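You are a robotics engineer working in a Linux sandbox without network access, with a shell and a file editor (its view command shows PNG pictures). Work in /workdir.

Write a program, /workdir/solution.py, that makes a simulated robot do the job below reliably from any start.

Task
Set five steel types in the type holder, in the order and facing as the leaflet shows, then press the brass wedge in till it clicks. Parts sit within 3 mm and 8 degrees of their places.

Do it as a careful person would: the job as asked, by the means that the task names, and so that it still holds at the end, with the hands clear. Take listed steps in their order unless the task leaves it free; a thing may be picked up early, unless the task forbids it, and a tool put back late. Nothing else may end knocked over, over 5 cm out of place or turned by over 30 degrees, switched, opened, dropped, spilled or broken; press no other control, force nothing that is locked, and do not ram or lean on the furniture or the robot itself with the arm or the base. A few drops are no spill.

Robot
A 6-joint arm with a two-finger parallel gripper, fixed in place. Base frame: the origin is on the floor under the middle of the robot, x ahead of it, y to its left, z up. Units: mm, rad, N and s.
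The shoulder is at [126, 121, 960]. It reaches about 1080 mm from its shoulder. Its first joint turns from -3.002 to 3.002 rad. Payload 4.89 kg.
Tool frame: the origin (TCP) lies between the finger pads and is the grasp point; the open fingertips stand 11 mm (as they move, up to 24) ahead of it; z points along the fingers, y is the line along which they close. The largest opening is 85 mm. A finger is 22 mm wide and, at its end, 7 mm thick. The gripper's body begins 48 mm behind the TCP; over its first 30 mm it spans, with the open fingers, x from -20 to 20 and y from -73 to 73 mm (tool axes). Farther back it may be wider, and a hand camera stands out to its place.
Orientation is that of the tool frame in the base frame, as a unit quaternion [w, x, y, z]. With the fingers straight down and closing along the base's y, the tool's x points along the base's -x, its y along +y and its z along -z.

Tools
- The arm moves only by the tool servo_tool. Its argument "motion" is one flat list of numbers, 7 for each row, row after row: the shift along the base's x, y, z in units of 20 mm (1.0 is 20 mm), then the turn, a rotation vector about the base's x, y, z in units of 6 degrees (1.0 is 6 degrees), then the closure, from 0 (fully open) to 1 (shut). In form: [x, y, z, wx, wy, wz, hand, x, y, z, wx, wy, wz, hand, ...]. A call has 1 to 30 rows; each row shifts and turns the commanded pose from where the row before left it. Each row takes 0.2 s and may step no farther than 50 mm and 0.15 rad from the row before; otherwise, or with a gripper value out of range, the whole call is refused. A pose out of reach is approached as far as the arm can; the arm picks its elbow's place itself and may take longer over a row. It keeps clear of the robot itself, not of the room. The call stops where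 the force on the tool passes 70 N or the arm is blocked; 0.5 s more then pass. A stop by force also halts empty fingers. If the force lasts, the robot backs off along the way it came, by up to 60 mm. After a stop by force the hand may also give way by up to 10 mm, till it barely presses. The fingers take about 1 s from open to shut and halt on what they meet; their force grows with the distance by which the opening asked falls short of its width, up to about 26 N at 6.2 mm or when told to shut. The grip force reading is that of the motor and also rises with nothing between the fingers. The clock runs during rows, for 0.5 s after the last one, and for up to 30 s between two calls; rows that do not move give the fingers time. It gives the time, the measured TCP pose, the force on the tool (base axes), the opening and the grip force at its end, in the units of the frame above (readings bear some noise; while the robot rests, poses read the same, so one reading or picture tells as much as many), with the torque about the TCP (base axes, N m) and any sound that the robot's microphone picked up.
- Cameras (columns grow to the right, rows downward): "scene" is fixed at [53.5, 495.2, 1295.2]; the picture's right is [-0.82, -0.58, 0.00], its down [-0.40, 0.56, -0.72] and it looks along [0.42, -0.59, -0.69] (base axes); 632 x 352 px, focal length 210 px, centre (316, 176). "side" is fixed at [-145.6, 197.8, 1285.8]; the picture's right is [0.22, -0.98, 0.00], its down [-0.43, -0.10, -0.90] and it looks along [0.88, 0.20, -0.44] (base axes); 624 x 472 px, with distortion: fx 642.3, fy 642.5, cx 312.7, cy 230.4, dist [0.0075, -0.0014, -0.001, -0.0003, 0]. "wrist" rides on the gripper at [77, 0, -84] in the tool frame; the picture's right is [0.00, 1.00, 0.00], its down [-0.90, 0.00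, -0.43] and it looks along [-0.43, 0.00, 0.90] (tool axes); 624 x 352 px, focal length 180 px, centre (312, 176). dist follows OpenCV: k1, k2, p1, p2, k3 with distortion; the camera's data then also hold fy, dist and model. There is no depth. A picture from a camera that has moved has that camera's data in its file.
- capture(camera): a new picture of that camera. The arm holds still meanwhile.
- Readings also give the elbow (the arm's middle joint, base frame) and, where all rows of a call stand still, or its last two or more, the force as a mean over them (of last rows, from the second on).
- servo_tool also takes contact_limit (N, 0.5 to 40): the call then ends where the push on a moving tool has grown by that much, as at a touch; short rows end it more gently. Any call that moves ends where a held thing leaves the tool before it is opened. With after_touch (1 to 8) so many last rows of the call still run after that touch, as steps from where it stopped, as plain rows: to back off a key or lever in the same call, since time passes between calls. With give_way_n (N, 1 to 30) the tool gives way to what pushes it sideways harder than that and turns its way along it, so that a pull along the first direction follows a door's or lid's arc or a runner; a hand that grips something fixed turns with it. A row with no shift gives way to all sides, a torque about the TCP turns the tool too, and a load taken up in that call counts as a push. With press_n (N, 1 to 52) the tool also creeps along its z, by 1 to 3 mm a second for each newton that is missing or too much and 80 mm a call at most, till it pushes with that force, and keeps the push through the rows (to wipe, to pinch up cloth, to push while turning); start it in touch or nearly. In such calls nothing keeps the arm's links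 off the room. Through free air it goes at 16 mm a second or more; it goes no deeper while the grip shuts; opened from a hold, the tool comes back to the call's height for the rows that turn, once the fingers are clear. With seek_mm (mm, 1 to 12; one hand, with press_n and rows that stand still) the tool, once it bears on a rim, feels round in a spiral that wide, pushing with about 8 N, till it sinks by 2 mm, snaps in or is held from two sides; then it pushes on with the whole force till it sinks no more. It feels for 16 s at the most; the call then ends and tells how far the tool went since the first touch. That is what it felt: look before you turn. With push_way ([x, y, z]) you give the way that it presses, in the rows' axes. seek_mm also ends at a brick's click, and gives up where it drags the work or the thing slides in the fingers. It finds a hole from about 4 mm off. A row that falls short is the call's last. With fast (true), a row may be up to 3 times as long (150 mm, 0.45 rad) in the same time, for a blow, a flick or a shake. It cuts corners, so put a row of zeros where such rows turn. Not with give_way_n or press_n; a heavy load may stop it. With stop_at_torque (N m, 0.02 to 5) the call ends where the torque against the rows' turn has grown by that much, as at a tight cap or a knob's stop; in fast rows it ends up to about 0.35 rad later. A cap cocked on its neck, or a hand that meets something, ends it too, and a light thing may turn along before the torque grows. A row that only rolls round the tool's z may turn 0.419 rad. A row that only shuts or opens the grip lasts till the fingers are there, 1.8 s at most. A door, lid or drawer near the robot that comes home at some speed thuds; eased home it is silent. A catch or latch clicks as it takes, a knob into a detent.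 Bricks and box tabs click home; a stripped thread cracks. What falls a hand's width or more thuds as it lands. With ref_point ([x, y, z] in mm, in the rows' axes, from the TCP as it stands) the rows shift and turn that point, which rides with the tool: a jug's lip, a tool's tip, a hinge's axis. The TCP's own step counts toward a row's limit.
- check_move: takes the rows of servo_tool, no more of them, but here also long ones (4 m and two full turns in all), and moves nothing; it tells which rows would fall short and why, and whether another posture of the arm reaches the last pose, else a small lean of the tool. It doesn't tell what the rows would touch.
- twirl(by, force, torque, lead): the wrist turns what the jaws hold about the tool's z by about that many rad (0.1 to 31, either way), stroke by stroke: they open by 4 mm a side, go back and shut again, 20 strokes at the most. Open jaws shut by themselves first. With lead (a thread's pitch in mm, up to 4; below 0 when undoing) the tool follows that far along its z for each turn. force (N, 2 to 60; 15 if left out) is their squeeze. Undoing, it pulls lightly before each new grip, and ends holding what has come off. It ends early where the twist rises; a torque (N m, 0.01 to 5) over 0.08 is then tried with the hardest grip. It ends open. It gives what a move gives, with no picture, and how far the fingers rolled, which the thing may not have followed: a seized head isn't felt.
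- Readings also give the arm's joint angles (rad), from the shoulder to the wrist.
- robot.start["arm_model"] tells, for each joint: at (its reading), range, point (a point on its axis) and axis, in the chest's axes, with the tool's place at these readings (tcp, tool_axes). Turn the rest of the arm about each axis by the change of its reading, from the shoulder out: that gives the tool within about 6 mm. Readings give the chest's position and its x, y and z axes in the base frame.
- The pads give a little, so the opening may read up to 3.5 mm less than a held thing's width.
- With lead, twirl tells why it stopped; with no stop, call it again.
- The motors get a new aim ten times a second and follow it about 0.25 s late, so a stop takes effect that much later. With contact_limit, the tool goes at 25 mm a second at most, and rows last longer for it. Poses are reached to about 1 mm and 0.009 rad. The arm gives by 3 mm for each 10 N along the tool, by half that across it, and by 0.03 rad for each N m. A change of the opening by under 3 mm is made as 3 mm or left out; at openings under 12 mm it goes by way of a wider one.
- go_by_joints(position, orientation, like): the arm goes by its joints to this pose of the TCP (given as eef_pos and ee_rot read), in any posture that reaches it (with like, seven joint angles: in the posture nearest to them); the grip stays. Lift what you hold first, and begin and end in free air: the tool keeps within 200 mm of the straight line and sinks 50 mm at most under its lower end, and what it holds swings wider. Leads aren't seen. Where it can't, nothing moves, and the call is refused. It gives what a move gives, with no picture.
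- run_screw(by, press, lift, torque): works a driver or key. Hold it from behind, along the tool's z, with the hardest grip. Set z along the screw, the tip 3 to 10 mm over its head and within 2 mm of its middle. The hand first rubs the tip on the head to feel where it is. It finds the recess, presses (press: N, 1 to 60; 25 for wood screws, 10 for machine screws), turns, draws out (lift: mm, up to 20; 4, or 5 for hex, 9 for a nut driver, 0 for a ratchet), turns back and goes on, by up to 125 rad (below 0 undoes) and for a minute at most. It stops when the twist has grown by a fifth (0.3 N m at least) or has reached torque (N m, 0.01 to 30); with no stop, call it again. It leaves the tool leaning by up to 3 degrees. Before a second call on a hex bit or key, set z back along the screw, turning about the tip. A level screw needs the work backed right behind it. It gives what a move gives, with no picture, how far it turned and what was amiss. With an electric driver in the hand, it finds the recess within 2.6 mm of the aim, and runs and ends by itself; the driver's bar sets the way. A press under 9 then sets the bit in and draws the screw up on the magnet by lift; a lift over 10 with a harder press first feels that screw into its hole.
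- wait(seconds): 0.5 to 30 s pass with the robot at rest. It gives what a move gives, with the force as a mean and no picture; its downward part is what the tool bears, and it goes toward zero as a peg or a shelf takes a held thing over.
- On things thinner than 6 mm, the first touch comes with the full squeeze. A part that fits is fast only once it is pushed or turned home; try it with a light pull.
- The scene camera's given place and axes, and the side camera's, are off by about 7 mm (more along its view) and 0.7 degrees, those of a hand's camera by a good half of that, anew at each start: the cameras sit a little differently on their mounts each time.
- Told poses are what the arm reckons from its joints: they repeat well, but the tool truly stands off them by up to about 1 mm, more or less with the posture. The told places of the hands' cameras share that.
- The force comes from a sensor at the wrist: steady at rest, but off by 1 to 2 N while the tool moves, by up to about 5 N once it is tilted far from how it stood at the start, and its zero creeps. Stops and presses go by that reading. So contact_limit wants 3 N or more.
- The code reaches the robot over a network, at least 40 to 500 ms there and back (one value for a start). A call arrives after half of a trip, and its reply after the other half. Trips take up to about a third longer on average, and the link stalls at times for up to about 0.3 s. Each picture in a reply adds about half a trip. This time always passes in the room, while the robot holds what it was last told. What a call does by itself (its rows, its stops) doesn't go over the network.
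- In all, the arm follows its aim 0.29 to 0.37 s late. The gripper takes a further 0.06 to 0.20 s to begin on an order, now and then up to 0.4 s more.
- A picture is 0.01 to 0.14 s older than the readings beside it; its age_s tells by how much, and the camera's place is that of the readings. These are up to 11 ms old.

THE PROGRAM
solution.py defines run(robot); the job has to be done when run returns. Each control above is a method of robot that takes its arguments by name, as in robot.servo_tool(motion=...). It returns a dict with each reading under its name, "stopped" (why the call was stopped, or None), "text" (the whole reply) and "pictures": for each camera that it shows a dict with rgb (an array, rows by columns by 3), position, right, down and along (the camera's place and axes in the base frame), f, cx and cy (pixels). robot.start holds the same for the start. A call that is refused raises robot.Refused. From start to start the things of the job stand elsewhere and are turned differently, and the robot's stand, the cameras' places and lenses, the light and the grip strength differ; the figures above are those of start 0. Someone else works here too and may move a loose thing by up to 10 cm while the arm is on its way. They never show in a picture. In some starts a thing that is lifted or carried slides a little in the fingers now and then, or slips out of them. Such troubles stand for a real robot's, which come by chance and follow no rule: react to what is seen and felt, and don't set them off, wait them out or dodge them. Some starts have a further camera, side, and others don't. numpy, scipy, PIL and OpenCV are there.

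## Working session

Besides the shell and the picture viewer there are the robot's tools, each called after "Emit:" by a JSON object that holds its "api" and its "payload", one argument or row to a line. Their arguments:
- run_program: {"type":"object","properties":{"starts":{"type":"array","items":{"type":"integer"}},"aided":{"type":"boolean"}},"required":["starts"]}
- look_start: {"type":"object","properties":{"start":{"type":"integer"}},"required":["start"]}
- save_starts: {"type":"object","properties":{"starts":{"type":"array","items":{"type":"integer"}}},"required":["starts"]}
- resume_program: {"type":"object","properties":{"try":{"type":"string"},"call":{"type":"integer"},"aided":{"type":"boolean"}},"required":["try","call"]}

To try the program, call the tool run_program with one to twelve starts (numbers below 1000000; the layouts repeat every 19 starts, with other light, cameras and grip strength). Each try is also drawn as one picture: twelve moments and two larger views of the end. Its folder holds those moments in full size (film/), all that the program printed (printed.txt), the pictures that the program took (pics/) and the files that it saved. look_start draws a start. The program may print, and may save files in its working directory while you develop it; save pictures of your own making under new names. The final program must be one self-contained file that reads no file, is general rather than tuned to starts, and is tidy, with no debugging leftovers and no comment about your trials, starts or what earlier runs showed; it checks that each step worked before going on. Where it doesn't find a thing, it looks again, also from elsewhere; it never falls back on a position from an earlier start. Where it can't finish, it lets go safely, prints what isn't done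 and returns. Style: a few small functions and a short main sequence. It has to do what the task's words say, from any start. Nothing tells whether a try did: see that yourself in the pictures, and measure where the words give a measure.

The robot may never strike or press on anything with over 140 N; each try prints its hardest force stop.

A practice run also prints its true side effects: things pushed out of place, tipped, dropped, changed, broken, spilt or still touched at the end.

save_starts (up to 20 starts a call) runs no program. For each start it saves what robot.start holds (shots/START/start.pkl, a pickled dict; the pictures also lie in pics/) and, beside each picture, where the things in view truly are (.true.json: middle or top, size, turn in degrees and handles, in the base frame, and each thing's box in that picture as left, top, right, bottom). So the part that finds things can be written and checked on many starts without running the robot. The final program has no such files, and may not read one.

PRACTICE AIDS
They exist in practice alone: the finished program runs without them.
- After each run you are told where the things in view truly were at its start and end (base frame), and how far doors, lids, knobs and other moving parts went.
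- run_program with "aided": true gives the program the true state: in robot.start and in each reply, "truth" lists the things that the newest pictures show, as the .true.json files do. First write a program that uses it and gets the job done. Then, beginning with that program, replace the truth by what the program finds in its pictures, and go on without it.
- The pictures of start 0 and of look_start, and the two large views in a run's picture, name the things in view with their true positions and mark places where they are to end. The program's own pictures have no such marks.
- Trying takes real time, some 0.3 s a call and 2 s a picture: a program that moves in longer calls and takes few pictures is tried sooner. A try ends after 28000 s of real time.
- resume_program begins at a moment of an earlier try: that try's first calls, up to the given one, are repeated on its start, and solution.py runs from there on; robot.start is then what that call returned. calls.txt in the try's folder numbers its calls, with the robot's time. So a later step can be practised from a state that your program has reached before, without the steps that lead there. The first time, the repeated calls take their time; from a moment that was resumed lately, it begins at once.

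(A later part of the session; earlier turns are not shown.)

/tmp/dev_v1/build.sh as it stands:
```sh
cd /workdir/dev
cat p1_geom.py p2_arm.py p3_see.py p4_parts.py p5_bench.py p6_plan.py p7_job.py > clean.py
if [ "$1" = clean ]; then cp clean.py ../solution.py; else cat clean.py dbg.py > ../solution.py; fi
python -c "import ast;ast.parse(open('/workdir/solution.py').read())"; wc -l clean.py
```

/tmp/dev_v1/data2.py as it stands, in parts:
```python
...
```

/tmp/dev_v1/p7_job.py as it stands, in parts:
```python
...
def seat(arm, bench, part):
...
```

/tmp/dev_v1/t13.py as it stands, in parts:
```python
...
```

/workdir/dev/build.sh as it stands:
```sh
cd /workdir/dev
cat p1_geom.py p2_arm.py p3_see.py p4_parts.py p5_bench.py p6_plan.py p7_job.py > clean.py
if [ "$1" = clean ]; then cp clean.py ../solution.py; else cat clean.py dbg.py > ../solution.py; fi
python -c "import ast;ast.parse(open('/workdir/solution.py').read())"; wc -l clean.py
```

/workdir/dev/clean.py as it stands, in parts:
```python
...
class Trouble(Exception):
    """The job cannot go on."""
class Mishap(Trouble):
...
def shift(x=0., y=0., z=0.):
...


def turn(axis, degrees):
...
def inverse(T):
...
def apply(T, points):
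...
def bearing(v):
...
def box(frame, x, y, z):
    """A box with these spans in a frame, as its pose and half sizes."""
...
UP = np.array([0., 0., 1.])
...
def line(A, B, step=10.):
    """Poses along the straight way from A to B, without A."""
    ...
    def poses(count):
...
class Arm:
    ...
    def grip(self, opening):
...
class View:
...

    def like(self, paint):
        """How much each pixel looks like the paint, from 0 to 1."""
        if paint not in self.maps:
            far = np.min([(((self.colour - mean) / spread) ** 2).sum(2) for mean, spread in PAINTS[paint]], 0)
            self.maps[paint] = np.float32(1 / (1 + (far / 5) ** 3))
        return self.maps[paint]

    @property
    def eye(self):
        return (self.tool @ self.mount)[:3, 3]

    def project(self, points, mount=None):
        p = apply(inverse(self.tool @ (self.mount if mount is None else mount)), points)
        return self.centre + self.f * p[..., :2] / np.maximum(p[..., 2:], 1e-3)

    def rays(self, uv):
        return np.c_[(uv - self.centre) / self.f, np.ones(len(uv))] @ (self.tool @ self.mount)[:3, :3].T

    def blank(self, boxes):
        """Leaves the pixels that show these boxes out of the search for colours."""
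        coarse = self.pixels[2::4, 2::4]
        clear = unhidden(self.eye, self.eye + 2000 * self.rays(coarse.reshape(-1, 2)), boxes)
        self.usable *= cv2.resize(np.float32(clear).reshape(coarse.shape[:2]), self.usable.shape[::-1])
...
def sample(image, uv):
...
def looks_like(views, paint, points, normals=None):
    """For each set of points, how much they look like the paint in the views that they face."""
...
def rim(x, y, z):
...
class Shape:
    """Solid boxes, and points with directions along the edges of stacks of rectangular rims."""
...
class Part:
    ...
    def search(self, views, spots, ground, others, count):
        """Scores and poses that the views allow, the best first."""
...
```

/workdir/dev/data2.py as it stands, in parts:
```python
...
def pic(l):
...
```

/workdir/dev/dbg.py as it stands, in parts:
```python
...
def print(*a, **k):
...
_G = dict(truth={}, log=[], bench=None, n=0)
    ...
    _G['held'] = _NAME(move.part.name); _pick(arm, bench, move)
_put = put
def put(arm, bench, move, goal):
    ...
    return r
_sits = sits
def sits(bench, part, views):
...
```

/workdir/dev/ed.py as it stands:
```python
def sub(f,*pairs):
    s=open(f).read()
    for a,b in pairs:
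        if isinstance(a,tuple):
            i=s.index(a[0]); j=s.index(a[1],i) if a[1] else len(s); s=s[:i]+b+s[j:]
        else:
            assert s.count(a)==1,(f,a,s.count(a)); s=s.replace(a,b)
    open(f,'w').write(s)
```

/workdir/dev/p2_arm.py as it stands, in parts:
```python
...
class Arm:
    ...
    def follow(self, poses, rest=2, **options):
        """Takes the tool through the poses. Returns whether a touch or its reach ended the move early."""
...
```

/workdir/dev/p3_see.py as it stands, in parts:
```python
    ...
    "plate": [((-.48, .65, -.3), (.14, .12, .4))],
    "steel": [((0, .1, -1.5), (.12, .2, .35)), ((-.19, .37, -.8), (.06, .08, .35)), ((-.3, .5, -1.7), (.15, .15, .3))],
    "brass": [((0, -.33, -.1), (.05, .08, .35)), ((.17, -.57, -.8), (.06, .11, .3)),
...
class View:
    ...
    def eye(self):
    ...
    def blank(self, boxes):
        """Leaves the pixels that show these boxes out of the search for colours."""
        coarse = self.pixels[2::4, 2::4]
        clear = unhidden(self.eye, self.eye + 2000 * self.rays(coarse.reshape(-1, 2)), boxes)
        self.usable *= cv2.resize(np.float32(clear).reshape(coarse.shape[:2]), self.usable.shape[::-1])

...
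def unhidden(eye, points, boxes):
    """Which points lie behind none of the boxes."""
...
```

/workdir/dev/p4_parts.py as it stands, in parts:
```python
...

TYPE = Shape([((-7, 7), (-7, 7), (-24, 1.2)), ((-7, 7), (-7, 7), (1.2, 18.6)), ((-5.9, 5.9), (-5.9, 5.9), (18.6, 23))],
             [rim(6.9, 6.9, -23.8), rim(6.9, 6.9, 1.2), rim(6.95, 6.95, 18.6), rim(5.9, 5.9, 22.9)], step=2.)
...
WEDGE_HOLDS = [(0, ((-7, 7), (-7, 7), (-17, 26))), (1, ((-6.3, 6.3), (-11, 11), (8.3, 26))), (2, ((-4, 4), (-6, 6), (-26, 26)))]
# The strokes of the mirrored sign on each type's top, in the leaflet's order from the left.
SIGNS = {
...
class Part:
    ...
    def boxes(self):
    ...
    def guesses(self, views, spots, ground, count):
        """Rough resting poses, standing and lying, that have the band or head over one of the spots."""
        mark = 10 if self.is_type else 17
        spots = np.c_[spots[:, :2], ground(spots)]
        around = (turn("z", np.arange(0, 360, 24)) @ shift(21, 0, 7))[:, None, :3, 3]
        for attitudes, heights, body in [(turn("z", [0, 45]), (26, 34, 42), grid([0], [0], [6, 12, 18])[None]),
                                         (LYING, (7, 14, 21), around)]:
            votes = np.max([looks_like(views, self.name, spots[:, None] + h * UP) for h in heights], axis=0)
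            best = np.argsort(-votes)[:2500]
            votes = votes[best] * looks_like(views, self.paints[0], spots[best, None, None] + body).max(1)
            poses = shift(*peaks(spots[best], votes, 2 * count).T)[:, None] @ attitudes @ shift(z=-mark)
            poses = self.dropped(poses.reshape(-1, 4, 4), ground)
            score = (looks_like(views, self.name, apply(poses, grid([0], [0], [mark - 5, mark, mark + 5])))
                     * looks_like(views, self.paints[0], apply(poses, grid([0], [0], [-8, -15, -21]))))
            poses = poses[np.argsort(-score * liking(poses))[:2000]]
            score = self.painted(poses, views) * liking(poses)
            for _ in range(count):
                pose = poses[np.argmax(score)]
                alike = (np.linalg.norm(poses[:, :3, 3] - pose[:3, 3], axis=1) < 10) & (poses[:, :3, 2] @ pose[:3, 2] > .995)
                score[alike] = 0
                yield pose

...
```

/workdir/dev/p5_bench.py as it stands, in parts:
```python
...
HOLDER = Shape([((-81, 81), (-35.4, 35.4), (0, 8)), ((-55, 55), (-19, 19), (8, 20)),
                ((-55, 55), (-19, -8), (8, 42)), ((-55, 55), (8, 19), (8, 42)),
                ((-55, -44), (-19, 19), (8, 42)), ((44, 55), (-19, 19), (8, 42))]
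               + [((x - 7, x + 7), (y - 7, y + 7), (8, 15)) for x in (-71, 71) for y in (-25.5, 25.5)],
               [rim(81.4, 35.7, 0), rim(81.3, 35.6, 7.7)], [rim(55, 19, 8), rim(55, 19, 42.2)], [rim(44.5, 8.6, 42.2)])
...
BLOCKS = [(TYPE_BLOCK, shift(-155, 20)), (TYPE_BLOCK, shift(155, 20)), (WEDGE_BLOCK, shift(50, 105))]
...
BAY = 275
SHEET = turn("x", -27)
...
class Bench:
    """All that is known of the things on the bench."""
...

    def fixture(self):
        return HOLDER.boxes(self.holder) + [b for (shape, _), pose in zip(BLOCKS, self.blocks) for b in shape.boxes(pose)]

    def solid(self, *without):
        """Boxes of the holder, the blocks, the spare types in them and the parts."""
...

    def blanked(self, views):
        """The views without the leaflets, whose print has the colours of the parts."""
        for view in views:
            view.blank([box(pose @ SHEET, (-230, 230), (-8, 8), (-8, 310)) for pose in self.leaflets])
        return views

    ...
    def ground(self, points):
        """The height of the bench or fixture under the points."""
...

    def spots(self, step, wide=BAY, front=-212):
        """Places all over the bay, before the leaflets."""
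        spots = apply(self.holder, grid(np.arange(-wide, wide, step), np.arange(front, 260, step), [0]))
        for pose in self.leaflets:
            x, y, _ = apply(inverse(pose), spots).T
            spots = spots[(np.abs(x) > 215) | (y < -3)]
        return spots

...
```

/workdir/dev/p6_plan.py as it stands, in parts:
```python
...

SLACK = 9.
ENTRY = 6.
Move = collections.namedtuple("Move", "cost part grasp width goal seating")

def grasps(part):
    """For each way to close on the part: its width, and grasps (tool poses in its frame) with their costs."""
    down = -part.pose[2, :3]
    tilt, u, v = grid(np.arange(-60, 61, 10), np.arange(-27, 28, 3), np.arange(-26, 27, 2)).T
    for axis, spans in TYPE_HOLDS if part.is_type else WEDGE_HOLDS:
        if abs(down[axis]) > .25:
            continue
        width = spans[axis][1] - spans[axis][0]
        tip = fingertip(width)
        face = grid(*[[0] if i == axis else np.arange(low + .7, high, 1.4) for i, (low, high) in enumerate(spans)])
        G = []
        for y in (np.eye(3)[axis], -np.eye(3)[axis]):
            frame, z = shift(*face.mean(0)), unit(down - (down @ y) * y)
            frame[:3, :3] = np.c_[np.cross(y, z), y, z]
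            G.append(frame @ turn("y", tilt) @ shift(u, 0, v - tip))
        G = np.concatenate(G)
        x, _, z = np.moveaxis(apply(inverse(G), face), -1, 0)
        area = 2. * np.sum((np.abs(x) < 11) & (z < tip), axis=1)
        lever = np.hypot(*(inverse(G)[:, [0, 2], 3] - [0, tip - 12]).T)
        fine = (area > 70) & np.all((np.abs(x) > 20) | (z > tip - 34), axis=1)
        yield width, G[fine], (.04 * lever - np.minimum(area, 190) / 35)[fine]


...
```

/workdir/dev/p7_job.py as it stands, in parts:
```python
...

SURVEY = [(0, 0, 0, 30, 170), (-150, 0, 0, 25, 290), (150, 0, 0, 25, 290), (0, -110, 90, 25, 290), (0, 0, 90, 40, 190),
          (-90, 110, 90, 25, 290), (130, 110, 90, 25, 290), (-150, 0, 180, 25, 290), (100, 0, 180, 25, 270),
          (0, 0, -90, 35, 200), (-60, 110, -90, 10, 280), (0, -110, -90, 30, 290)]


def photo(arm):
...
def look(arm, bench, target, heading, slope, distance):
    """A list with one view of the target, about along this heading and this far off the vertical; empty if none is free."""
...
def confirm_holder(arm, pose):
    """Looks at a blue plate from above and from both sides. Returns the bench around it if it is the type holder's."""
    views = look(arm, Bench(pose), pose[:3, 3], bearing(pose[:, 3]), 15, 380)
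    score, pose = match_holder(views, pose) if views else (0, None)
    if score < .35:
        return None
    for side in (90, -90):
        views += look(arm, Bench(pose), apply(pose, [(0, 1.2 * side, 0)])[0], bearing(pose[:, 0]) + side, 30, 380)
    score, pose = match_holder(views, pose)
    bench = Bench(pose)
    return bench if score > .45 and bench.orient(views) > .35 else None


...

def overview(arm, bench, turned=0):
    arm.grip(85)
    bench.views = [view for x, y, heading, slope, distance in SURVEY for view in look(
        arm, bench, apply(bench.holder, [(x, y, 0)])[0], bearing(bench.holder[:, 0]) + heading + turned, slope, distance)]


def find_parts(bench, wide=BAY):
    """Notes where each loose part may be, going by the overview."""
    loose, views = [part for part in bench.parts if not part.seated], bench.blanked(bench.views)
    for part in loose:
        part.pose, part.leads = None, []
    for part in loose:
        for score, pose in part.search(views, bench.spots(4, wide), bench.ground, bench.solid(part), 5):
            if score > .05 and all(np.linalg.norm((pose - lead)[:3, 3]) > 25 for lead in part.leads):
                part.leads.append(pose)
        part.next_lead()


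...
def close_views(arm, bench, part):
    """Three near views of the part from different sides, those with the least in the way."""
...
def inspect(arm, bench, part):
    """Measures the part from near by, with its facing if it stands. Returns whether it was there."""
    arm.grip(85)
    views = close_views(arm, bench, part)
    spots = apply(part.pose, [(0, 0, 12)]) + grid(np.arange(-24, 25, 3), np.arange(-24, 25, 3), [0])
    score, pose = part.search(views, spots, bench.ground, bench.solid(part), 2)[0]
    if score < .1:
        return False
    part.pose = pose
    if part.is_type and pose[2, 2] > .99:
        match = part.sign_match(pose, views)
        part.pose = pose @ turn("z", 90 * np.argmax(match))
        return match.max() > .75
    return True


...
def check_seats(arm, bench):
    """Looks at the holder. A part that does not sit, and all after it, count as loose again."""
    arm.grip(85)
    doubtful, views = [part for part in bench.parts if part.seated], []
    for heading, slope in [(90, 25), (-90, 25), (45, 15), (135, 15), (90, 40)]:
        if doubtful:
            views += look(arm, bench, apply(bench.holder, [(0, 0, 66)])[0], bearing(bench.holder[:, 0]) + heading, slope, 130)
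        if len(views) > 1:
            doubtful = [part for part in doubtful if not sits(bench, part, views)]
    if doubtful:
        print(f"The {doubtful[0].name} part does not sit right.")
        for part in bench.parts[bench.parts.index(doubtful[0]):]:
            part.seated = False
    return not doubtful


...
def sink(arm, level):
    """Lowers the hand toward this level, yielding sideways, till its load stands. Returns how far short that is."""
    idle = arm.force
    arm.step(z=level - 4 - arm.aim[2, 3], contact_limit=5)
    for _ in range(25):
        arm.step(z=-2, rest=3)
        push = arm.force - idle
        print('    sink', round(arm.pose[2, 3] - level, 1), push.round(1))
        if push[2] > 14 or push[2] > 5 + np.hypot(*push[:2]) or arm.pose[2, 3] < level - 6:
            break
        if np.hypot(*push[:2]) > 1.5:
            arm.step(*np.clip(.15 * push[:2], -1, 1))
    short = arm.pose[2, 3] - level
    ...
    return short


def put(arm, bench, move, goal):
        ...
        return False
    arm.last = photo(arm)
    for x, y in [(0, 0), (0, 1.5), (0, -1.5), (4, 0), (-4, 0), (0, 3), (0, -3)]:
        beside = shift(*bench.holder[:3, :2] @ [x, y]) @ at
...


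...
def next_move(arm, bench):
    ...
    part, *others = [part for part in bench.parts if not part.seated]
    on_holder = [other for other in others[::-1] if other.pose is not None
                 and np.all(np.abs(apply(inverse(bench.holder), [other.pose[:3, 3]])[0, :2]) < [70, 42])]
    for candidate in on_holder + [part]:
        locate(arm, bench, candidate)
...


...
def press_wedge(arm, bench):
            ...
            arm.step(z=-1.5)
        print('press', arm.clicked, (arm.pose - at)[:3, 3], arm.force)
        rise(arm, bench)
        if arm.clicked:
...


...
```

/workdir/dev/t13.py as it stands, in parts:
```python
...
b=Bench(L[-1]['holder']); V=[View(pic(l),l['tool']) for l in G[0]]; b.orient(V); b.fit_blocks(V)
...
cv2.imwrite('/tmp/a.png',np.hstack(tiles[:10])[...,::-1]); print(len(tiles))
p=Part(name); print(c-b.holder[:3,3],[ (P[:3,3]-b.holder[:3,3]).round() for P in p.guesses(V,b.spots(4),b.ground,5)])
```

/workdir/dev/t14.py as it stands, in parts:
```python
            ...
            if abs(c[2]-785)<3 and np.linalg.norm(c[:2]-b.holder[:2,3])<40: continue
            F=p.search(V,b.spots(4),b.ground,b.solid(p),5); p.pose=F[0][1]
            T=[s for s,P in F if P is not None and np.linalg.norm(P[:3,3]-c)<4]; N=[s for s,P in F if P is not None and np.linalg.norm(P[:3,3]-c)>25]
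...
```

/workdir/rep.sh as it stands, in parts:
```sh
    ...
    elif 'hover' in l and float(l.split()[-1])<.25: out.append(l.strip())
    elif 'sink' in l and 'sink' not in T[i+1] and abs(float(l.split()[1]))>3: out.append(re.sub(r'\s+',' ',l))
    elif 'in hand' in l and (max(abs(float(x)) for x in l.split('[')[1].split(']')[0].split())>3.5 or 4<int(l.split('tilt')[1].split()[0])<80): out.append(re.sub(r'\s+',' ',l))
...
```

View /tmp/a.png

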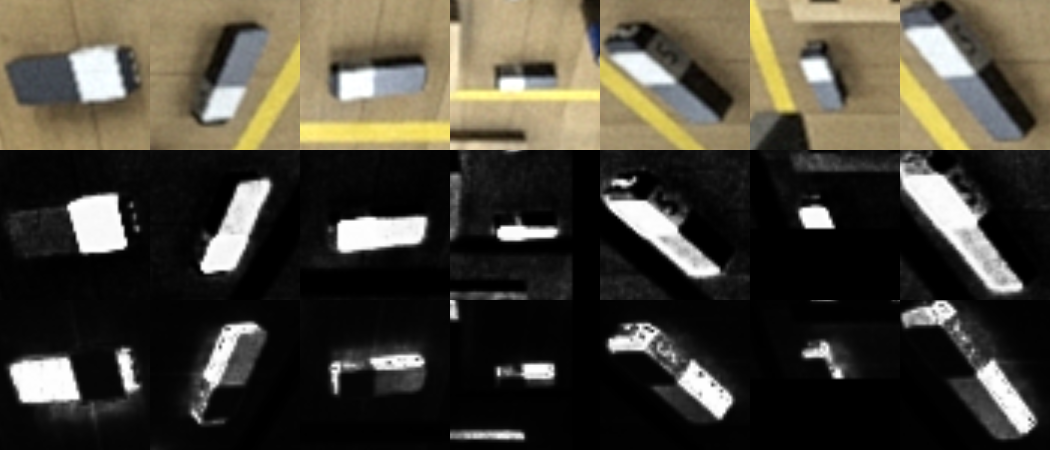

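```bash
cd /workdir/dev; python - <<'E'
from ed import sub
sub('p3_see.py',('''    "steel": [((0, .1, -1.5), (.12, .2, .35)), ((-.19, .37, -.8), (.06, .08, .35)), ((-.3, .5, -1.7), (.15, .15, .3))],''',
'''    "steel": [((0, .1, -1.5), (.12, .2, .35)), ((-.3, .5, -1.7), (.15, .15, .3)),
              ((-.19, .37, -.8), (.06, .08, .35)), ((-.19, .4, -.2), (.06, .08, .15))],'''))
sub('p7_job.py',('''    for part in loose:
        for score, pose in part.search(views, bench.spots(4, wide), bench.ground, bench.solid(part), 5):
''','''    spots = bench.spots(4, wide)
    areas = [(spots[~bench.on_holder(spots)], 5), (spots[bench.on_holder(spots)], 2)]
    for part in loose:
        found = [match for area, count in areas for match in part.search(views, area, bench.ground, bench.solid(part), count)]
        for score, pose in sorted(found, key=lambda match: -match[0]):
'''),
('''    on_holder = [other for other in others[::-1] if other.pose is not None
                 and np.all(np.abs(apply(inverse(bench.holder), [other.pose[:3, 3]])[0, :2]) < [70, 42])]
''','''    on_holder = [other for other in others[::-1] if other.pose is not None and bench.on_holder([other.pose[:3, 3]])]
'''))
sub('p5_bench.py',('''    def spots(self''','''    def on_holder(self, points):
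        return np.all(np.abs(apply(inverse(self.holder), points)[:, :2]) < [70, 42], axis=1)

    def spots(self'''))
sub('t14.py',('''F=p.search(V,b.spots(4),b.ground,b.solid(p),5);''','''sp=b.spots(4); oh=b.on_holder(sp); F=sorted(p.search(V,sp[~oh],b.ground,b.solid(p),5)+p.search(V,sp[oh],b.ground,b.solid(p),2),key=lambda m:-m[0]);'''))
E
sh build.sh; (N=white G=9 python t14.py ../runs/017_start42 > /tmp/o1 ; python t14.py ../runs/017_start{22,32,37,42} ../runs/016_start23 >> /tmp/o1 &  python t14.py ../runs/017_start{45,48,51,54,67} ../runs/013_start{14,17} >/tmp/o2; wait); cat /tmp/o1 /tmp/o2
```

```text
1196 clean.py
017_start42: wh .34/.11 6
017_start42: wh .31/.09 9
017_start42: wh .41/.10 12
017_start42: wh .32/.10 14
017_start42: wh .31/.10 17
017_start42: wh .28/.10 21
017_start42: wh .29/.08 24
017_start42: 24
017_start42: 24
017_start22: wh .34/.08 bl .33/.04 gr .36/.02 ye .31/.01 re .33/.02 br .29/.02 26
017_start32: wh .31/.12 bl .28/.04 gr .31/.02 ye .31/.02 re .35/.03 br .38/.03 25
017_start37: wh .30/.13 bl .22/.04 gr .37/.02 ye .29/.01 re .23/.02 br .32/.03 25
017_start42: wh .34/.11 bl .28/.03 gr .26/.00 ye .24/.01 re .36/.01 br .34/.02 27
016_start23: wh .35/.09 bl .31/.03 gr .29/.01 ye .25/.02 re .33/.02 br .36/.03 26
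017_start45: wh .42/.10 bl .40/.04 gr .34/.01 ye .24/.02 re .30/.02 br .41/.03 26
017_start48: wh .36/.12 bl .30/.02 gr .30/.04 ye .33/.01 re .43/.02 br .43/.03 25
017_start51: wh .30/.08 bl .25/.03 gr .27/.02 ye .28/.01 re .28/.03 br .36/.03 26
017_start54: wh .37/.14 bl .26/.04 gr .34/.03 ye .29/.02 re .30/.02 br .38/.03 25
017_start67: wh .00/.11! bl .33/.04 gr .34/.01 ye .36/.01 re .44/.02 br .43/.02 25
013_start14: wh .23/.08 bl .18/.04 gr .21/.01 ye .21/.01 re .24/.03 br .26/.01 25
013_start17: wh .33/.08 bl .35/.03 gr .34/.02 ye .26/.02 re .18/.03 br .37/.06 26
```

```bash
cd /workdir/dev; sed -i 's/b.spots(4),b.ground,5)/b.spots(4)[~b.on_holder(b.spots(4))],b.ground,5)/' t13.py; python t13.py ../runs/017_start67 white 0; head -5 ../runs/017_start67/dbg.txt
```

```text
{'name': 'white steel type', 'centre': [488.0, -602.0, 764.0], 'size': [14.0, 14.0, 48.0], 'yaw': -69.0, 'tilt': 0, 'foot_top_z': [740.0, 788.0]}
8
[84.7 77.5 22.3] [array([252., 259.,  24.]), array([240., 259.,  24.]), array([228., 255.,  24.]), array([216., 251.,  24.]), array([236., 247.,  24.]), array([249., 269.,   7.]), array([255., 269.,   7.]), array([249., 267.,   7.]), array([251., 268.,   7.]), array([257., 269.,   7.])]
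  go False [ 0.7 -7.1 -3.6  3.5  5.4  8.2] [-110.  -10.  122.  143.   74.  -24.]
holder [ 406.1 -676.8  744. ] -90.0 pics 7 t 41.8
  found white e1.8 blue e1.8 green e1.8 yellow e1.8 red e1.9 brass e1.6
survey 12 [ 403.3 -679.5  741.7] -90.0 mount [-2.2  0.1  6.8  0.1 -0.2 -0.2] cpu 28
  inspect True green e1.7 score 0.27 yaw err -0 [-10.4  33.9  32. ] pic 22
```

View /tmp/a.png

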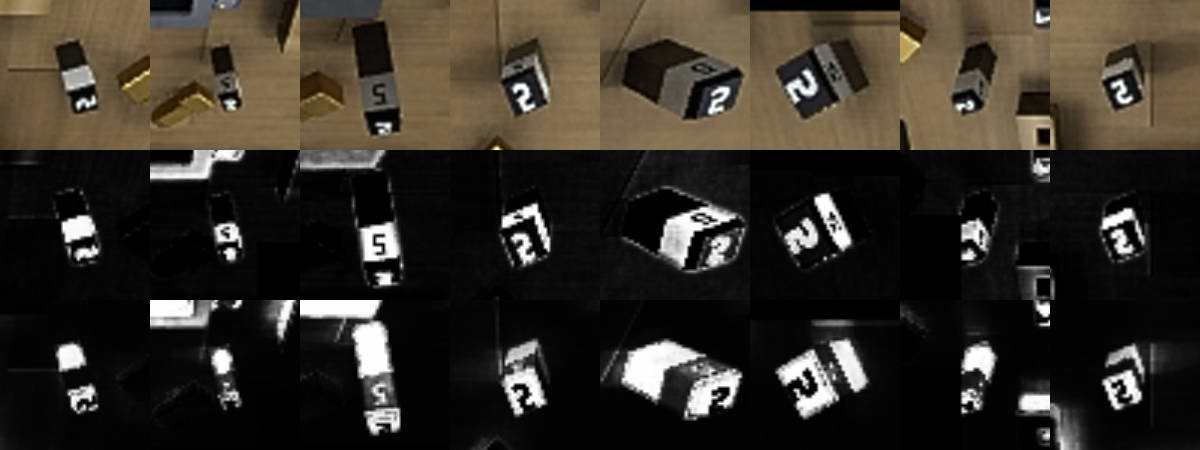

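```bash
cd /workdir/dev; python - <<'E'
from ed import sub
sub('p4_parts.py',('''            votes = votes[best] * looks_like(views, self.paints[0], spots[best, None, None] + body).max(1)
''','''            votes = (votes[best] * looks_like(views, self.paints[0], spots[best, None, None] + body).max(1)
                     * (1 - looks_like(views, self.name, spots[best, None] + around[:, 0])) ** 2)
'''))
E
sh build.sh; (N=white G=7 python t14.py ../runs/017_start42 > /tmp/o1 ; python t14.py ../runs/017_start{22,32,37,42} ../runs/016_start{23,4} ../runs/012_start{0,2,6,9} >> /tmp/o1 &  python t14.py ../runs/017_start{45,48,51,54,67} ../runs/013_start{8,14,16,17} ../runs/014_start{1,12} >/tmp/o2; wait); cat /tmp/o1 /tmp/o2
```

```text
1197 clean.py
017_start42: wh .34/.07 6
017_start42: wh .31/.07 9
017_start42: wh .41/.08 13
017_start42: wh .32/.07 16
017_start42: wh .31/.07 20
017_start42: wh .28/.08 24
017_start42: wh .29/.08 27
017_start22: wh .34/.08 bl .33/.04 gr .36/.02 ye .31/.01 re .33/.02 br .29/.02 29
017_start32: wh .31/.12 bl .28/.04 gr .31/.02 ye .31/.02 re .35/.03 br .38/.03 27
017_start37: wh .30/.13 bl .22/.04 gr .37/.02 ye .29/.01 re .23/.02 br .32/.03 26
017_start42: wh .34/.07 bl .28/.03 gr .26/.00 ye .24/.01 re .36/.01 br .34/.02 30
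016_start23: wh .35/.07 bl .31/.03 gr .29/.01 ye .25/.02 re .33/.02 br .36/.03 36
016_start4: wh .35/.08 bl .26/.03 gr .24/.03 ye .23/.02 re .30/.01 br .35/.03 35
012_start0: wh .29/.12 bl .20/.03 gr .23/.02 ye .27/.01 re .28/.02 br .31/.02 31
012_start2: wh .38/.15 bl .29/.04 gr .21/.02 ye .25/.01 re .24/.02 br .33/.01 30
012_start6: wh .44/.16 bl .37/.11 gr .39/.02 ye .25/.01 re .43/.02 br .45/.04 30
012_start9: wh .39/.10 bl .35/.05 gr .42/.02 ye .30/.02 re .34/.02 br .37/.01 28
017_start45: wh .42/.10 bl .40/.04 gr .34/.01 ye .24/.02 re .30/.02 br .41/.03 28
017_start48: wh .36/.12 bl .30/.02 gr .30/.04 ye .33/.01 re .43/.02 br .43/.03 28
017_start51: wh .30/.08 bl .25/.03 gr .27/.02 ye .28/.01 re .28/.03 br .36/.03 28
017_start54: wh .37/.14 bl .26/.04 gr .34/.03 ye .29/.02 re .30/.02 br .38/.03 29
017_start67: wh .00/.11! bl .33/.04 gr .34/.01 ye .36/.01 re .44/.02 br .43/.03 31
013_start8: wh .38/.08 bl .36/.09 gr .29/.00 ye .27/.03 re .33/.02 br .36/.03 33
013_start14: wh .23/.12 bl .18/.04 gr .21/.01 ye .21/.01 re .24/.03 br .26/.01 32
013_start16: wh .43/.10 bl .34/.05 gr .36/.03 ye .28/.02 re .32/.02 br .40/.02 31
013_start17: wh .33/.08 bl .35/.08 gr .34/.02 ye .26/.02 re .18/.03 br .37/.06 31
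014_start1: wh .44/.09 bl .40/.11 gr .41/.06 ye .32/.04 re .32/.02 br .36/.04 29
014_start12: wh .40/.13 bl .39/.05 gr .34/.02 ye .30/.02 re .32/.03 br .44/.04 27
```

```bash
cd /workdir/dev; cat >> t13.py <<'E'
print('leaflet',apply(inverse(b.holder),[b.leaflets[0][:3,3]]))
sp=b.spots(4); sp=sp[~b.on_holder(sp)]; sp=np.c_[sp[:,:2],b.ground(sp)]
votes=np.max([looks_like(V,name,sp[:,None]+h*UP) for h in (26,34,42)],0); H=apply(inverse(b.holder),sp)
im=np.zeros((120,140),np.uint8); im[((259-H[:,1])/4).round().astype(int),((H[:,0]+275)/4).round().astype(int)]=np.clip(votes*255,0,255); print((votes>.4).sum(), votes[np.linalg.norm(sp[:,:2]-c[:2],axis=1)<8].max())
q=b.holder[:3,3]+[240,259,34]; T=[]
for l,v in zip(g,V):
    uv=v.project([q])[0]
    if sample(v.usable,uv[None])[0]>.5:
        a=pic(l)['rgb']*(.4+.6*v.usable[...,None]); a=np.uint8(a); cv2.circle(a,tuple(uv.astype(int)),8,(255,0,0),1); T.append(a)
cv2.imwrite('/tmp/a.png',np.hstack([np.dstack([cv2.resize(im,(410,352),interpolation=0)]*3)]+T[:2])[...,::-1]); print(len(T))
E
python t13.py ../runs/017_start67 white 0
```

```text
{'name': 'white steel type', 'centre': [488.0, -602.0, 764.0], 'size': [14.0, 14.0, 48.0], 'yaw': -69.0, 'tilt': 0, 'foot_top_z': [740.0, 788.0]}
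8
[84.7 77.5 22.3] [array([252., 259.,  24.]), array([240., 259.,  24.]), array([228., 255.,  24.]), array([216., 251.,  24.]), array([236., 247.,  24.]), array([240., 261.,   7.]), array([237., 263.,   7.]), array([231., 265.,   7.]), array([238., 261.,   7.]), array([233., 265.,   7.])]
leaflet [[ 60. 212.   0.]]
1111 0.81718355
3
```

View /tmp/a.png

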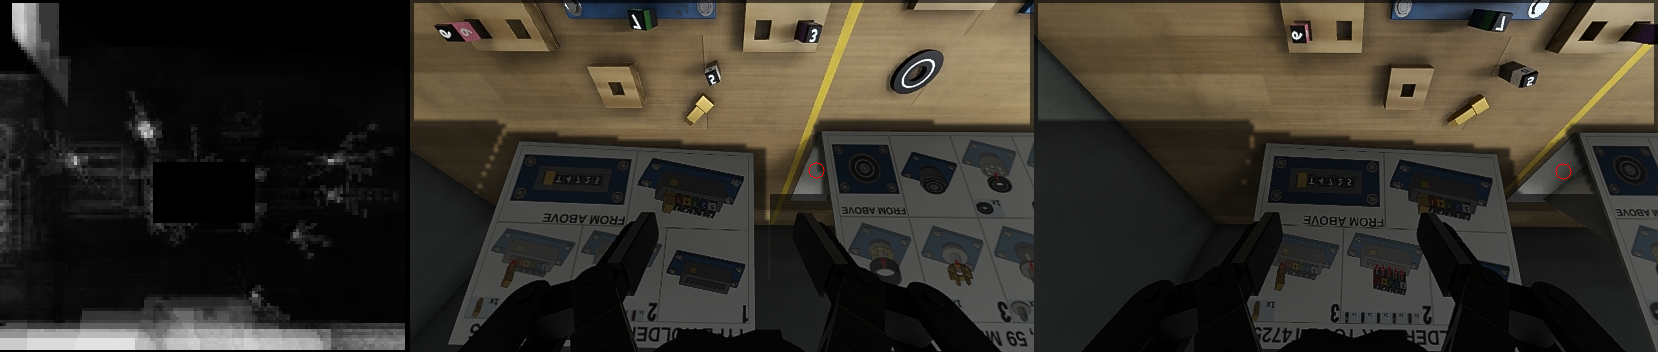

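```bash
cd /workdir/dev; python - <<'E'
from ed import sub
sub('p4_parts.py',('''                alike = (np.linalg.norm(poses[:, :3, 3] - pose[:3, 3], axis=1) < 10) & (poses[:, :3, 2] @ pose[:3, 2] > .995)
                score[alike] = 0
''','''                far = np.linalg.norm(poses[:, :3, 3] - pose[:3, 3], axis=1)
                score[far < 50] *= .6
                score[(far < 10) & (poses[:, :3, 2] @ pose[:3, 2] > .995)] = 0
'''))
sub('p5_bench.py',('''(-230, 230), (-8, 8), (-8, 310))''','''(-235, 235), (-8, 120), (-60, 310))'''))
E
sh build.sh; export N="white"; (G=7 python t14.py ../runs/017_start42 > /tmp/o1 ; python t14.py ../runs/017_start{22,32,37,42} ../runs/016_start{23,4} ../runs/012_start{0,2,6,9} >> /tmp/o1 &  N="" python t14.py ../runs/017_start{45,48,51,54,67} ../runs/013_start{8,14,16,17} ../runs/014_start{1,12} >/tmp/o2; wait); cat /tmp/o1 /tmp/o2
```

```text
1198 clean.py
017_start42: wh .34/.09 6
017_start42: wh .31/.08 10
017_start42: wh .41/.11 14
017_start42: wh .32/.08 17
017_start42: wh .31/.08 21
017_start42: wh .28/.11 25
017_start42: wh .29/.11 29
017_start22: wh .32/.08 7
017_start32: wh .26/.13 7
017_start37: wh .27/.13 6
017_start42: wh .34/.09 6
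016_start23: wh .35/.10 7
016_start4: wh .35/.08 7
012_start0: wh .29/.11 6
012_start2: wh .39/.15 6
012_start6: wh .44/.13 6
012_start9: wh .34/.15 6
017_start45: wh .42/.10 bl .40/.04 gr .00/.04! ye .24/.02 re .29/.02 br .18/.06 28
017_start48: wh .35/.12 bl .30/.03 gr .30/.04 ye .33/.01 re .43/.02 br .16/.07 28
017_start51: wh .25/.12 bl .21/.03 gr .24/.04 ye .28/.02 re .28/.03 br .31/.05 28
017_start54: wh .37/.14 bl .26/.07 gr .30/.02 ye .18/.02 re .30/.01 br .38/.05 26
017_start67: wh .40/.11 bl .33/.05 gr .34/.05 ye .36/.01 re .44/.03 br .17/.07 28
013_start8: wh .28/.12 bl .36/.09 gr .30/.04 ye .25/.01 re .33/.01 br .15/.06 30
013_start14: wh .23/.10 bl .18/.04 gr .16/.02 ye .17/.02 re .24/.03 br .26/.04 27
013_start16: wh .43/.10 bl .34/.05 gr .32/.02 ye .16/.04 re .32/.02 br .40/.07 27
013_start17: wh .33/.08 bl .35/.04 gr .34/.04 ye .24/.01 re .19/.03 br .30/.05 28
014_start1: wh .44/.14 bl .39/.11 gr .41/.06 ye .32/.04 re .29/.02 br .36/.07 28
014_start12: wh .40/.10 bl .39/.05 gr .17/.05 ye .30/.02 re .30/.02 br .42/.06 27
```

```bash
cd /workdir/dev; python - <<'E'
from ed import sub
sub('p4_parts.py',('''score[far < 50] *= .6''','''score[far < 50] *= .8'''))
sub('p3_see.py',(('''    def blank''','''        self.usable *='''),'''    def blank(self, boxes, height):
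        """Leaves the pixels that show these boxes, on a bench of this height, out of the search for colours."""
        coarse = self.pixels[2::4, 2::4]
        rays = self.rays(coarse.reshape(-1, 2))
        clear = unhidden(self.eye, self.eye + rays * (height - self.eye[2]) / np.minimum(rays[:, 2:], -.05), boxes)
'''))
sub('p5_bench.py',('''(-60, 310)) for pose in self.leaflets])''','''(-60, 310)) for pose in self.leaflets], self.holder[2, 3])'''))
sub('p7_job.py',('(spots[~bench.on_holder(spots)], 5)','(spots[~bench.on_holder(spots)], 7)'))
sub('t14.py',('b.solid(p),5)','b.solid(p),7)'))
E
sh build.sh; (python t14.py ../runs/017_start{22,32,37,42} ../runs/016_start{23,4} ../runs/012_start{0,2,6,9} > /tmp/o1 &  N="" python t14.py ../runs/017_start{45,48,51,54,67} ../runs/013_start{8,14,16,17} ../runs/014_start{1,12} >/tmp/o2; wait); cat /tmp/o1 /tmp/o2
```

```text
1199 clean.py
017_start22: wh .34/.08 bl .33/.04 gr .36/.04 ye .31/.02 re .33/.02 br .29/.06 34
017_start32: wh .32/.12 bl .28/.04 gr .32/.04 ye .31/.02 re .35/.03 br .38/.06 34
017_start37: wh .30/.13 bl .22/.05 gr .37/.02 ye .29/.01 re .23/.02 br .32/.06 32
017_start42: wh .34/.09 bl .28/.03 gr .26/.01 ye .24/.01 re .36/.01 br .34/.06 33
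016_start23: wh .35/.10 bl .31/.04 gr .29/.01 ye .24/.01 re .33/.02 br .36/.05 32
016_start4: wh .35/.08 bl .26/.04 gr .24/.03 ye .23/.02 re .30/.01 br .35/.05 33
012_start0: wh .29/.11 bl .20/.03 gr .23/.02 ye .27/.01 re .28/.02 br .31/.06 33
012_start2: wh .39/.15 bl .29/.05 gr .21/.04 ye .25/.01 re .24/.02 br .33/.06 34
012_start6: wh .44/.13 bl .37/.11 gr .39/.04 ye .25/.02 re .43/.02 br .45/.08 36
012_start9: wh .39/.13 bl .35/.06 gr .42/.02 ye .30/.02 re .34/.05 br .37/.07 38
017_start45: wh .42/.10 bl .40/.04 gr .35/.04 ye .24/.02 re .30/.02 br .17/.07 32
017_start48: wh .36/.12 bl .30/.03 gr .30/.04 ye .33/.01 re .43/.02 br .43/.07 35
017_start51: wh .30/.12 bl .24/.03 gr .27/.04 ye .28/.02 re .28/.03 br .36/.06 33
017_start54: wh .37/.14 bl .26/.07 gr .34/.03 ye .29/.02 re .30/.02 br .38/.05 33
017_start67: wh .42/.11 bl .33/.04 gr .34/.05 ye .36/.02 re .44/.03 br .43/.07 32
013_start8: wh .38/.11 bl .36/.09 gr .29/.05 ye .27/.03 re .33/.02 br .36/.06 35
013_start14: wh .23/.12 bl .18/.04 gr .21/.01 ye .21/.02 re .27/.03 br .26/.04 33
013_start16: wh .43/.11 bl .33/.05 gr .36/.05 ye .28/.03 re .32/.02 br .40/.07 35
013_start17: wh .33/.08 bl .35/.04 gr .34/.02 ye .26/.02 re .18/.02 br .37/.05 35
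014_start1: wh .44/.10 bl .40/.11 gr .41/.06 ye .32/.04 re .32/.04 br .36/.07 39
014_start12: wh .40/.07 bl .39/.05 gr .34/.05 ye .30/.02 re .32/.03 br .44/.06 38
```

```bash
cd /workdir/dev; python - <<'E'
from ed import sub
sub('p7_job.py',('''        print('    sink', round(arm.pose[2, 3] - level, 1), push.round(1))
''',''),('''    arm.last = photo(arm)
''',''),('''        print('press', arm.clicked, (arm.pose - at)[:3, 3], arm.force)
''',''),
('''SURVEY = [(0, 0, 0, 30, 170), (-150, 0, 0, 25, 290), (150, 0, 0, 25, 290), (0, -110, 90, 25, 290), (0, 0, 90, 40, 190),
          (-90, 110, 90, 25, 290), (130, 110, 90, 25, 290), (-150, 0, 180, 25, 290), (100, 0, 180, 25, 270),
          (0, 0, -90, 35, 200), (-60, 110, -90, 10, 280), (0, -110, -90, 30, 290)]
''','''# The views that cover the bay: x and y of the target in the holder's frame, heading, slope and distance.
SURVEY = [(0, 0, 0, 30, 170), (-150, 0, 0, 25, 290), (150, 0, 0, 25, 290), (0, -110, 90, 25, 290),
          (0, 0, 90, 40, 190), (-90, 110, 90, 25, 290), (130, 110, 90, 25, 290), (-150, 0, 180, 25, 290),
          (100, 0, 180, 25, 270), (0, 0, -90, 35, 200), (-60, 110, -90, 10, 280), (0, -110, -90, 30, 290)]
'''),
(('def overview','def find_parts'),'''def overview(arm, bench, turned=0):
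    """Takes new views of the whole bay, their headings turned by so much."""
    arm.grip(85)
    bench.views = []
    for x, y, heading, slope, distance in SURVEY:
        bench.views += look(arm, bench, bench.point(x, y, 0), bench.heading + heading + turned, slope, distance)
    if len(bench.views) < 4:
        raise Trouble("the camera cannot be brought over the bench")


'''),
('''        views += look(arm, Bench(pose), apply(pose, [(0, 1.2 * side, 0)])[0], bearing(pose[:, 0]) + side, 30, 380)
''','''        views += look(arm, bench, bench.point(0, 1.2 * side, 0), bench.heading + side, 30, 380)
'''),
('''        return None
    for side in (90, -90):
''','''        return None
    bench = Bench(pose)
    for side in (90, -90):
'''),
('''look(arm, bench, apply(bench.holder, [(0, 0, 66)])[0], bearing(bench.holder[:, 0]) + heading, slope, 130)''',
'''look(arm, bench, bench.point(0, 0, 66), bench.heading + heading, slope, 130)'''),
('''    views = close_views(arm, bench, part)
''','''    views = close_views(arm, bench, part)
    if len(views) < 2:
        return False
'''))
sub('p5_bench.py',('''    def fixture(self):''','''    @property
    def heading(self):
        return bearing(self.holder[:, 0])

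    def point(self, x, y, z):
        return apply(self.holder, [(x, y, z)])[0]

    def fixture(self):'''))
sub('dbg.py',(('_put = put','_sits = sits'),'''_sink = sink
def sink(arm, level):
    if _G.pop('first', None):
        photo(arm); L = _G['log'][-1]; t = L['truth'].get(_G['held'])
        if t: print('  in hand err', apply(inverse(L['tool'] @ inverse(_G['grasp'])), [t['centre']])[0], 'tilt', t['tilt'], 'yaw', t['yaw'], 'w', arm.width, 'pic', _G['n'])
    r = _sink(arm, level); print('    sink', round(r, 1), arm.force); return r
_put = put
def put(arm, bench, move, goal):
    _G['first'] = True; return _put(arm, bench, move, goal)
'''))
E
sh build.sh; awk 'length>120{print FILENAME":"FNR": "length}' p?_*.py | tr '\n' ' '; python -m pyflakes clean.py 2>&1 | head; grep -n "print(" clean.py
```

```text
1211 clean.py
p2_arm.py:49: 121 p4_parts.py:7: 126 p4_parts.py:8: 127 p4_parts.py:10: 125 p4_parts.py:11: 128 p4_parts.py:14: 122 p4_parts.py:20: 126 p4_parts.py:139: 122 p5_bench.py:15: 136 p5_bench.py:83: 122 p5_bench.py:94: 126 p5_bench.py:102: 124 p6_plan.py:44: 123 p7_job.py:28: 124 p7_job.py:86: 126 p7_job.py:269: 122 
python3.13: No module named pyflakes
1037:        print(f"The {doubtful[0].name} part does not sit right.")
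1158:            print(f"Looking again: {mishap}.")
1207:        print("The five types are set and the wedge has clicked in.")
1211:        print(f"The job is not done: {trouble}. Parts not set: {', '.join(loose) or 'none'}.")
```

```bash
cd /workdir/dev; awk 'length>120{print FILENAME":"FNR": "$0}' p?_*.py
```

```text
p2_arm.py:49:         return self.follow(line(self.aim, shift(x, y, z) @ self.aim, 4 if "contact_limit" in options else 15), **options)
p4_parts.py:7: WEDGE = Shape([((-6.7, 6.7), (-7, 7), (-17, 8.3)), ((-6.3, 6.3), (-10.7, 10.7), (8.3, 25.8)), ((-4, 4), (-6, 6), (-26, -17))],
p4_parts.py:8:               [rim(6.2, 10.6, 8.3), rim(6.2, 10.6, 25.7)], [rim(4, 6, -25.9), rim(6.7, 7.1, -17), rim(6.7, 7.1, 8.3)], step=2.)
p4_parts.py:10: TYPE_HOLDS = [(0, ((-7, 7), (-7, 7), (-24, 18.6))), (1, ((-7, 7), (-7, 7), (-24, 18.6))), (2, ((-6, 6), (-6, 6), (-24, 24)))]
p4_parts.py:11: WEDGE_HOLDS = [(0, ((-7, 7), (-7, 7), (-17, 26))), (1, ((-6.3, 6.3), (-11, 11), (8.3, 26))), (2, ((-4, 4), (-6, 6), (-26, 26)))]
p4_parts.py:14:     "white": [(-2, 4.6), (1.5, 4.6), (1.5, 1.1), (-.3, 1.1), (-1.7, .1), (-2, -1.3), (-1.2, -3), (.5, -3.6), (2.6, -2.7)],
p4_parts.py:20: LYING = np.concatenate([turn("z", np.arange(0, 360, 12)) @ turn("y", 90 + pitch) for pitch in (0, -10, 10, -22, 22, -40, 40)])
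p4_parts.py:139:         return seen.sum() > 5 and sample(view.like("wood") - view.like(self.name), view.project(points[seen])).mean() > .4
p5_bench.py:15:                     + [(*spans, (6, 23.2)) for wall in ((-26, -7.8), (7.8, 26)) for spans in itertools.permutations([wall, (-26, 26)])],
p5_bench.py:83:         return HOLDER.boxes(self.holder) + [b for (shape, _), pose in zip(BLOCKS, self.blocks) for b in shape.boxes(pose)]
p5_bench.py:94:         places = apply(inverse(self.holder), [self.holder[:3, 3]] + [p.pose[:3, 3] for p in self.parts if p.pose is not None])
p5_bench.py:102:             view.blank([box(pose @ SHEET, (-235, 235), (-8, 120), (-60, 310)) for pose in self.leaflets], self.holder[2, 3])
p6_plan.py:44:     for height, opening in [(0, width), (0, width + SLACK), (25, width + SLACK), (55, width + SLACK), (90, width + SLACK)]:
p7_job.py:28:     """A list with one view of the target, about along this heading and this far off the vertical; empty if none is free."""
p7_job.py:86:         found = [match for area, count in areas for match in part.search(views, area, bench.ground, bench.solid(part), count)]
p7_job.py:269:     gaps = {other: np.linalg.norm(places - other.pose[:3, 3], axis=1).min() for other in others if other.pose is not None}
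```

```bash
cd /workdir/dev; python - <<'E'
from ed import sub
sub('p2_arm.py',('''        return self.follow(line(self.aim, shift(x, y, z) @ self.aim, 4 if "contact_limit" in options else 15), **options)
''','''        way = line(self.aim, shift(x, y, z) @ self.aim, 4 if "contact_limit" in options else 15)
        return self.follow(way, **options)
'''))
sub('p4_parts.py',(('TYPE = Shape','# The strokes'),'''TYPE = Shape([((-7, 7), (-7, 7), (-24, 1.2)),               # body
              ((-7, 7), (-7, 7), (1.2, 18.6)),              # coloured band
              ((-5.9, 5.9), (-5.9, 5.9), (18.6, 23))],      # top with the sign
             [rim(6.9, 6.9, -23.8), rim(6.9, 6.9, 1.2), rim(6.95, 6.95, 18.6), rim(5.9, 5.9, 22.9)], step=2.)
WEDGE = Shape([((-6.7, 6.7), (-7, 7), (-17, 8.3)),          # body
               ((-6.3, 6.3), (-10.7, 10.7), (8.3, 25.8)),   # head
               ((-4, 4), (-6, 6), (-26, -17))],             # tip
              [rim(6.2, 10.6, 8.3), rim(6.2, 10.6, 25.7)],
              [rim(4, 6, -25.9), rim(6.7, 7.1, -17), rim(6.7, 7.1, 8.3)], step=2.)
# For each axis along which the fingers can close on a part, the box that they then hold.
TYPE_HOLDS = [((-7, 7), (-7, 7), (-24, 18.6)), ((-7, 7), (-7, 7), (-24, 18.6)), ((-6, 6), (-6, 6), (-24, 24))]
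WEDGE_HOLDS = [((-7, 7), (-7, 7), (-17, 26)), ((-6.3, 6.3), (-11, 11), (8.3, 26)), ((-4, 4), (-6, 6), (-26, 26))]
'''),
('''(-1.7, .1), (-2, -1.3), (-1.2, -3), (.5, -3.6), (2.6, -2.7)],''','''(-1.7, .1),
              (-2, -1.3), (-1.2, -3), (.5, -3.6), (2.6, -2.7)],'''),
('''turn("y", 90 + pitch) for pitch''','''turn("y", 90 + pitch)
                        for pitch'''),
('''        return seen.sum() > 5 and sample(view.like("wood") - view.like(self.name), view.project(points[seen])).mean() > .4
''','''        bare = sample(view.like("wood") - view.like(self.name), view.project(points[seen]))
        return len(bare) > 5 and bare.mean() > .4
'''))
sub('p5_bench.py',('''((-26, -7.8), (7.8, 26)) for spans''','''((-26, -7.8), (7.8, 26))
                       for spans'''),
('''        return HOLDER.boxes(self.holder) + [b for (shape, _), pose in zip(BLOCKS, self.blocks) for b in shape.boxes(pose)]
''','''        blocks = [b for (shape, _), pose in zip(BLOCKS, self.blocks) for b in shape.boxes(pose)]
        return HOLDER.boxes(self.holder) + blocks
'''),
('''        places = apply(inverse(self.holder), [self.holder[:3, 3]] + [p.pose[:3, 3] for p in self.parts if p.pose is not None])
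        bays = [box(self.holder, (side * max(BAY, max(side * places[:, 0]) + 70), side * 1000), (-250, 400), (0, 55))
                for side in (-1, 1)]
''','''        xs = [(inverse(self.holder) @ part.pose)[0, 3] for part in self.parts if part.pose is not None]
        bays = [box(self.holder, (side * max([BAY] + [side * x + 70 for x in xs]), side * 1000), (-250, 400), (0, 55))
                for side in (-1, 1)]
'''),
('''        for view in views:
            view.blank([box(pose @ SHEET, (-235, 235), (-8, 120), (-60, 310)) for pose in self.leaflets], self.holder[2, 3])
''','''        leaflets = [box(pose @ SHEET, (-235, 235), (-8, 120), (-60, 310)) for pose in self.leaflets]
        for view in views:
            view.blank(leaflets, self.holder[2, 3])
'''))
sub('p6_plan.py',('''[(0, width), (0, width + SLACK), (25, width + SLACK), (55, width + SLACK), (90, width + SLACK)]:''','''[(0, width)] + [(height, width + SLACK) for height in (0, 25, 55, 90)]:'''),
('''in TYPE_HOLDS if part.is_type else WEDGE_HOLDS:''','''in enumerate(TYPE_HOLDS if part.is_type else WEDGE_HOLDS):'''),
('''SLACK = 9.
ENTRY = 6.
''','''SLACK = 9.      # The fingers open this much wider than the part.
ENTRY = 6.      # A type enters the slot this far beside its seat.
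'''))
sub('p7_job.py',('''"""A list with one view of the target, about along this heading and this far off the vertical; empty if none is free."""''',
'''"""A list with one view of the target, about along this heading and slope; empty if none is free."""'''),
('''        found = [match for area, count in areas for match in part.search(views, area, bench.ground, bench.solid(part), count)]
''','''        found = sum((part.search(views, area, bench.ground, bench.solid(part), count) for area, count in areas), [])
'''),
('''    on_holder = [other for other in others[::-1] if other.pose is not None and bench.on_holder([other.pose[:3, 3]])]
''','''    others = [other for other in others if other.pose is not None]
    on_holder = [other for other in others[::-1] if bench.on_holder([other.pose[:3, 3]])]
'''))
E
sh build.sh; awk 'length>120{print FILENAME":"FNR": "$0}' p?_*.py; sed -n '/^def next_move/,/^def set_parts/p' p7_job.py
```

```text
1224 clean.py
p7_job.py:270:     gaps = {other: np.linalg.norm(places - other.pose[:3, 3], axis=1).min() for other in others if other.pose is not None}
def next_move(arm, bench):
    """A move for the next part in the leaflet's order, or for another that is in its way."""
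    part, *others = [part for part in bench.parts if not part.seated]
    others = [other for other in others if other.pose is not None]
    on_holder = [other for other in others[::-1] if bench.on_holder([other.pose[:3, 3]])]
    for candidate in on_holder + [part]:
        locate(arm, bench, candidate)
        move = plan(bench, candidate, aside=candidate is not part)
        if move:
            return move
    places = np.array([part.pose, bench.holder @ SEATS[part.name]])[:, :3, 3]
    gaps = {other: np.linalg.norm(places - other.pose[:3, 3], axis=1).min() for other in others if other.pose is not None}
    for other in sorted(gaps, key=gaps.get):
        if gaps[other] < 100:
            locate(arm, bench, other)
            move = plan(bench, other, aside=True)
            if move:
                return move
    raise Trouble(f"the {part.name} part cannot be gripped")


def set_parts(arm, bench):
```

```bash
cd /workdir/dev; python - <<'E'
from ed import sub
sub('p7_job.py',('''    others = [other for other in others if other.pose is not None]
    on_holder = [other for other in others[::-1] if bench.on_holder''','''    on_holder = [other for other in others[::-1] if other.pose is not None and bench.on_holder'''),
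('''axis=1).min() for other in others if''','''axis=1).min()
            for other in others if'''))
E
sh build.sh; awk 'length>120{print FILENAME":"FNR": "$0}' p?_*.py; sed -i "s/ and 'sink' not in T\[i+1\]//" ../rep.sh
```

```text
1224 clean.py
```

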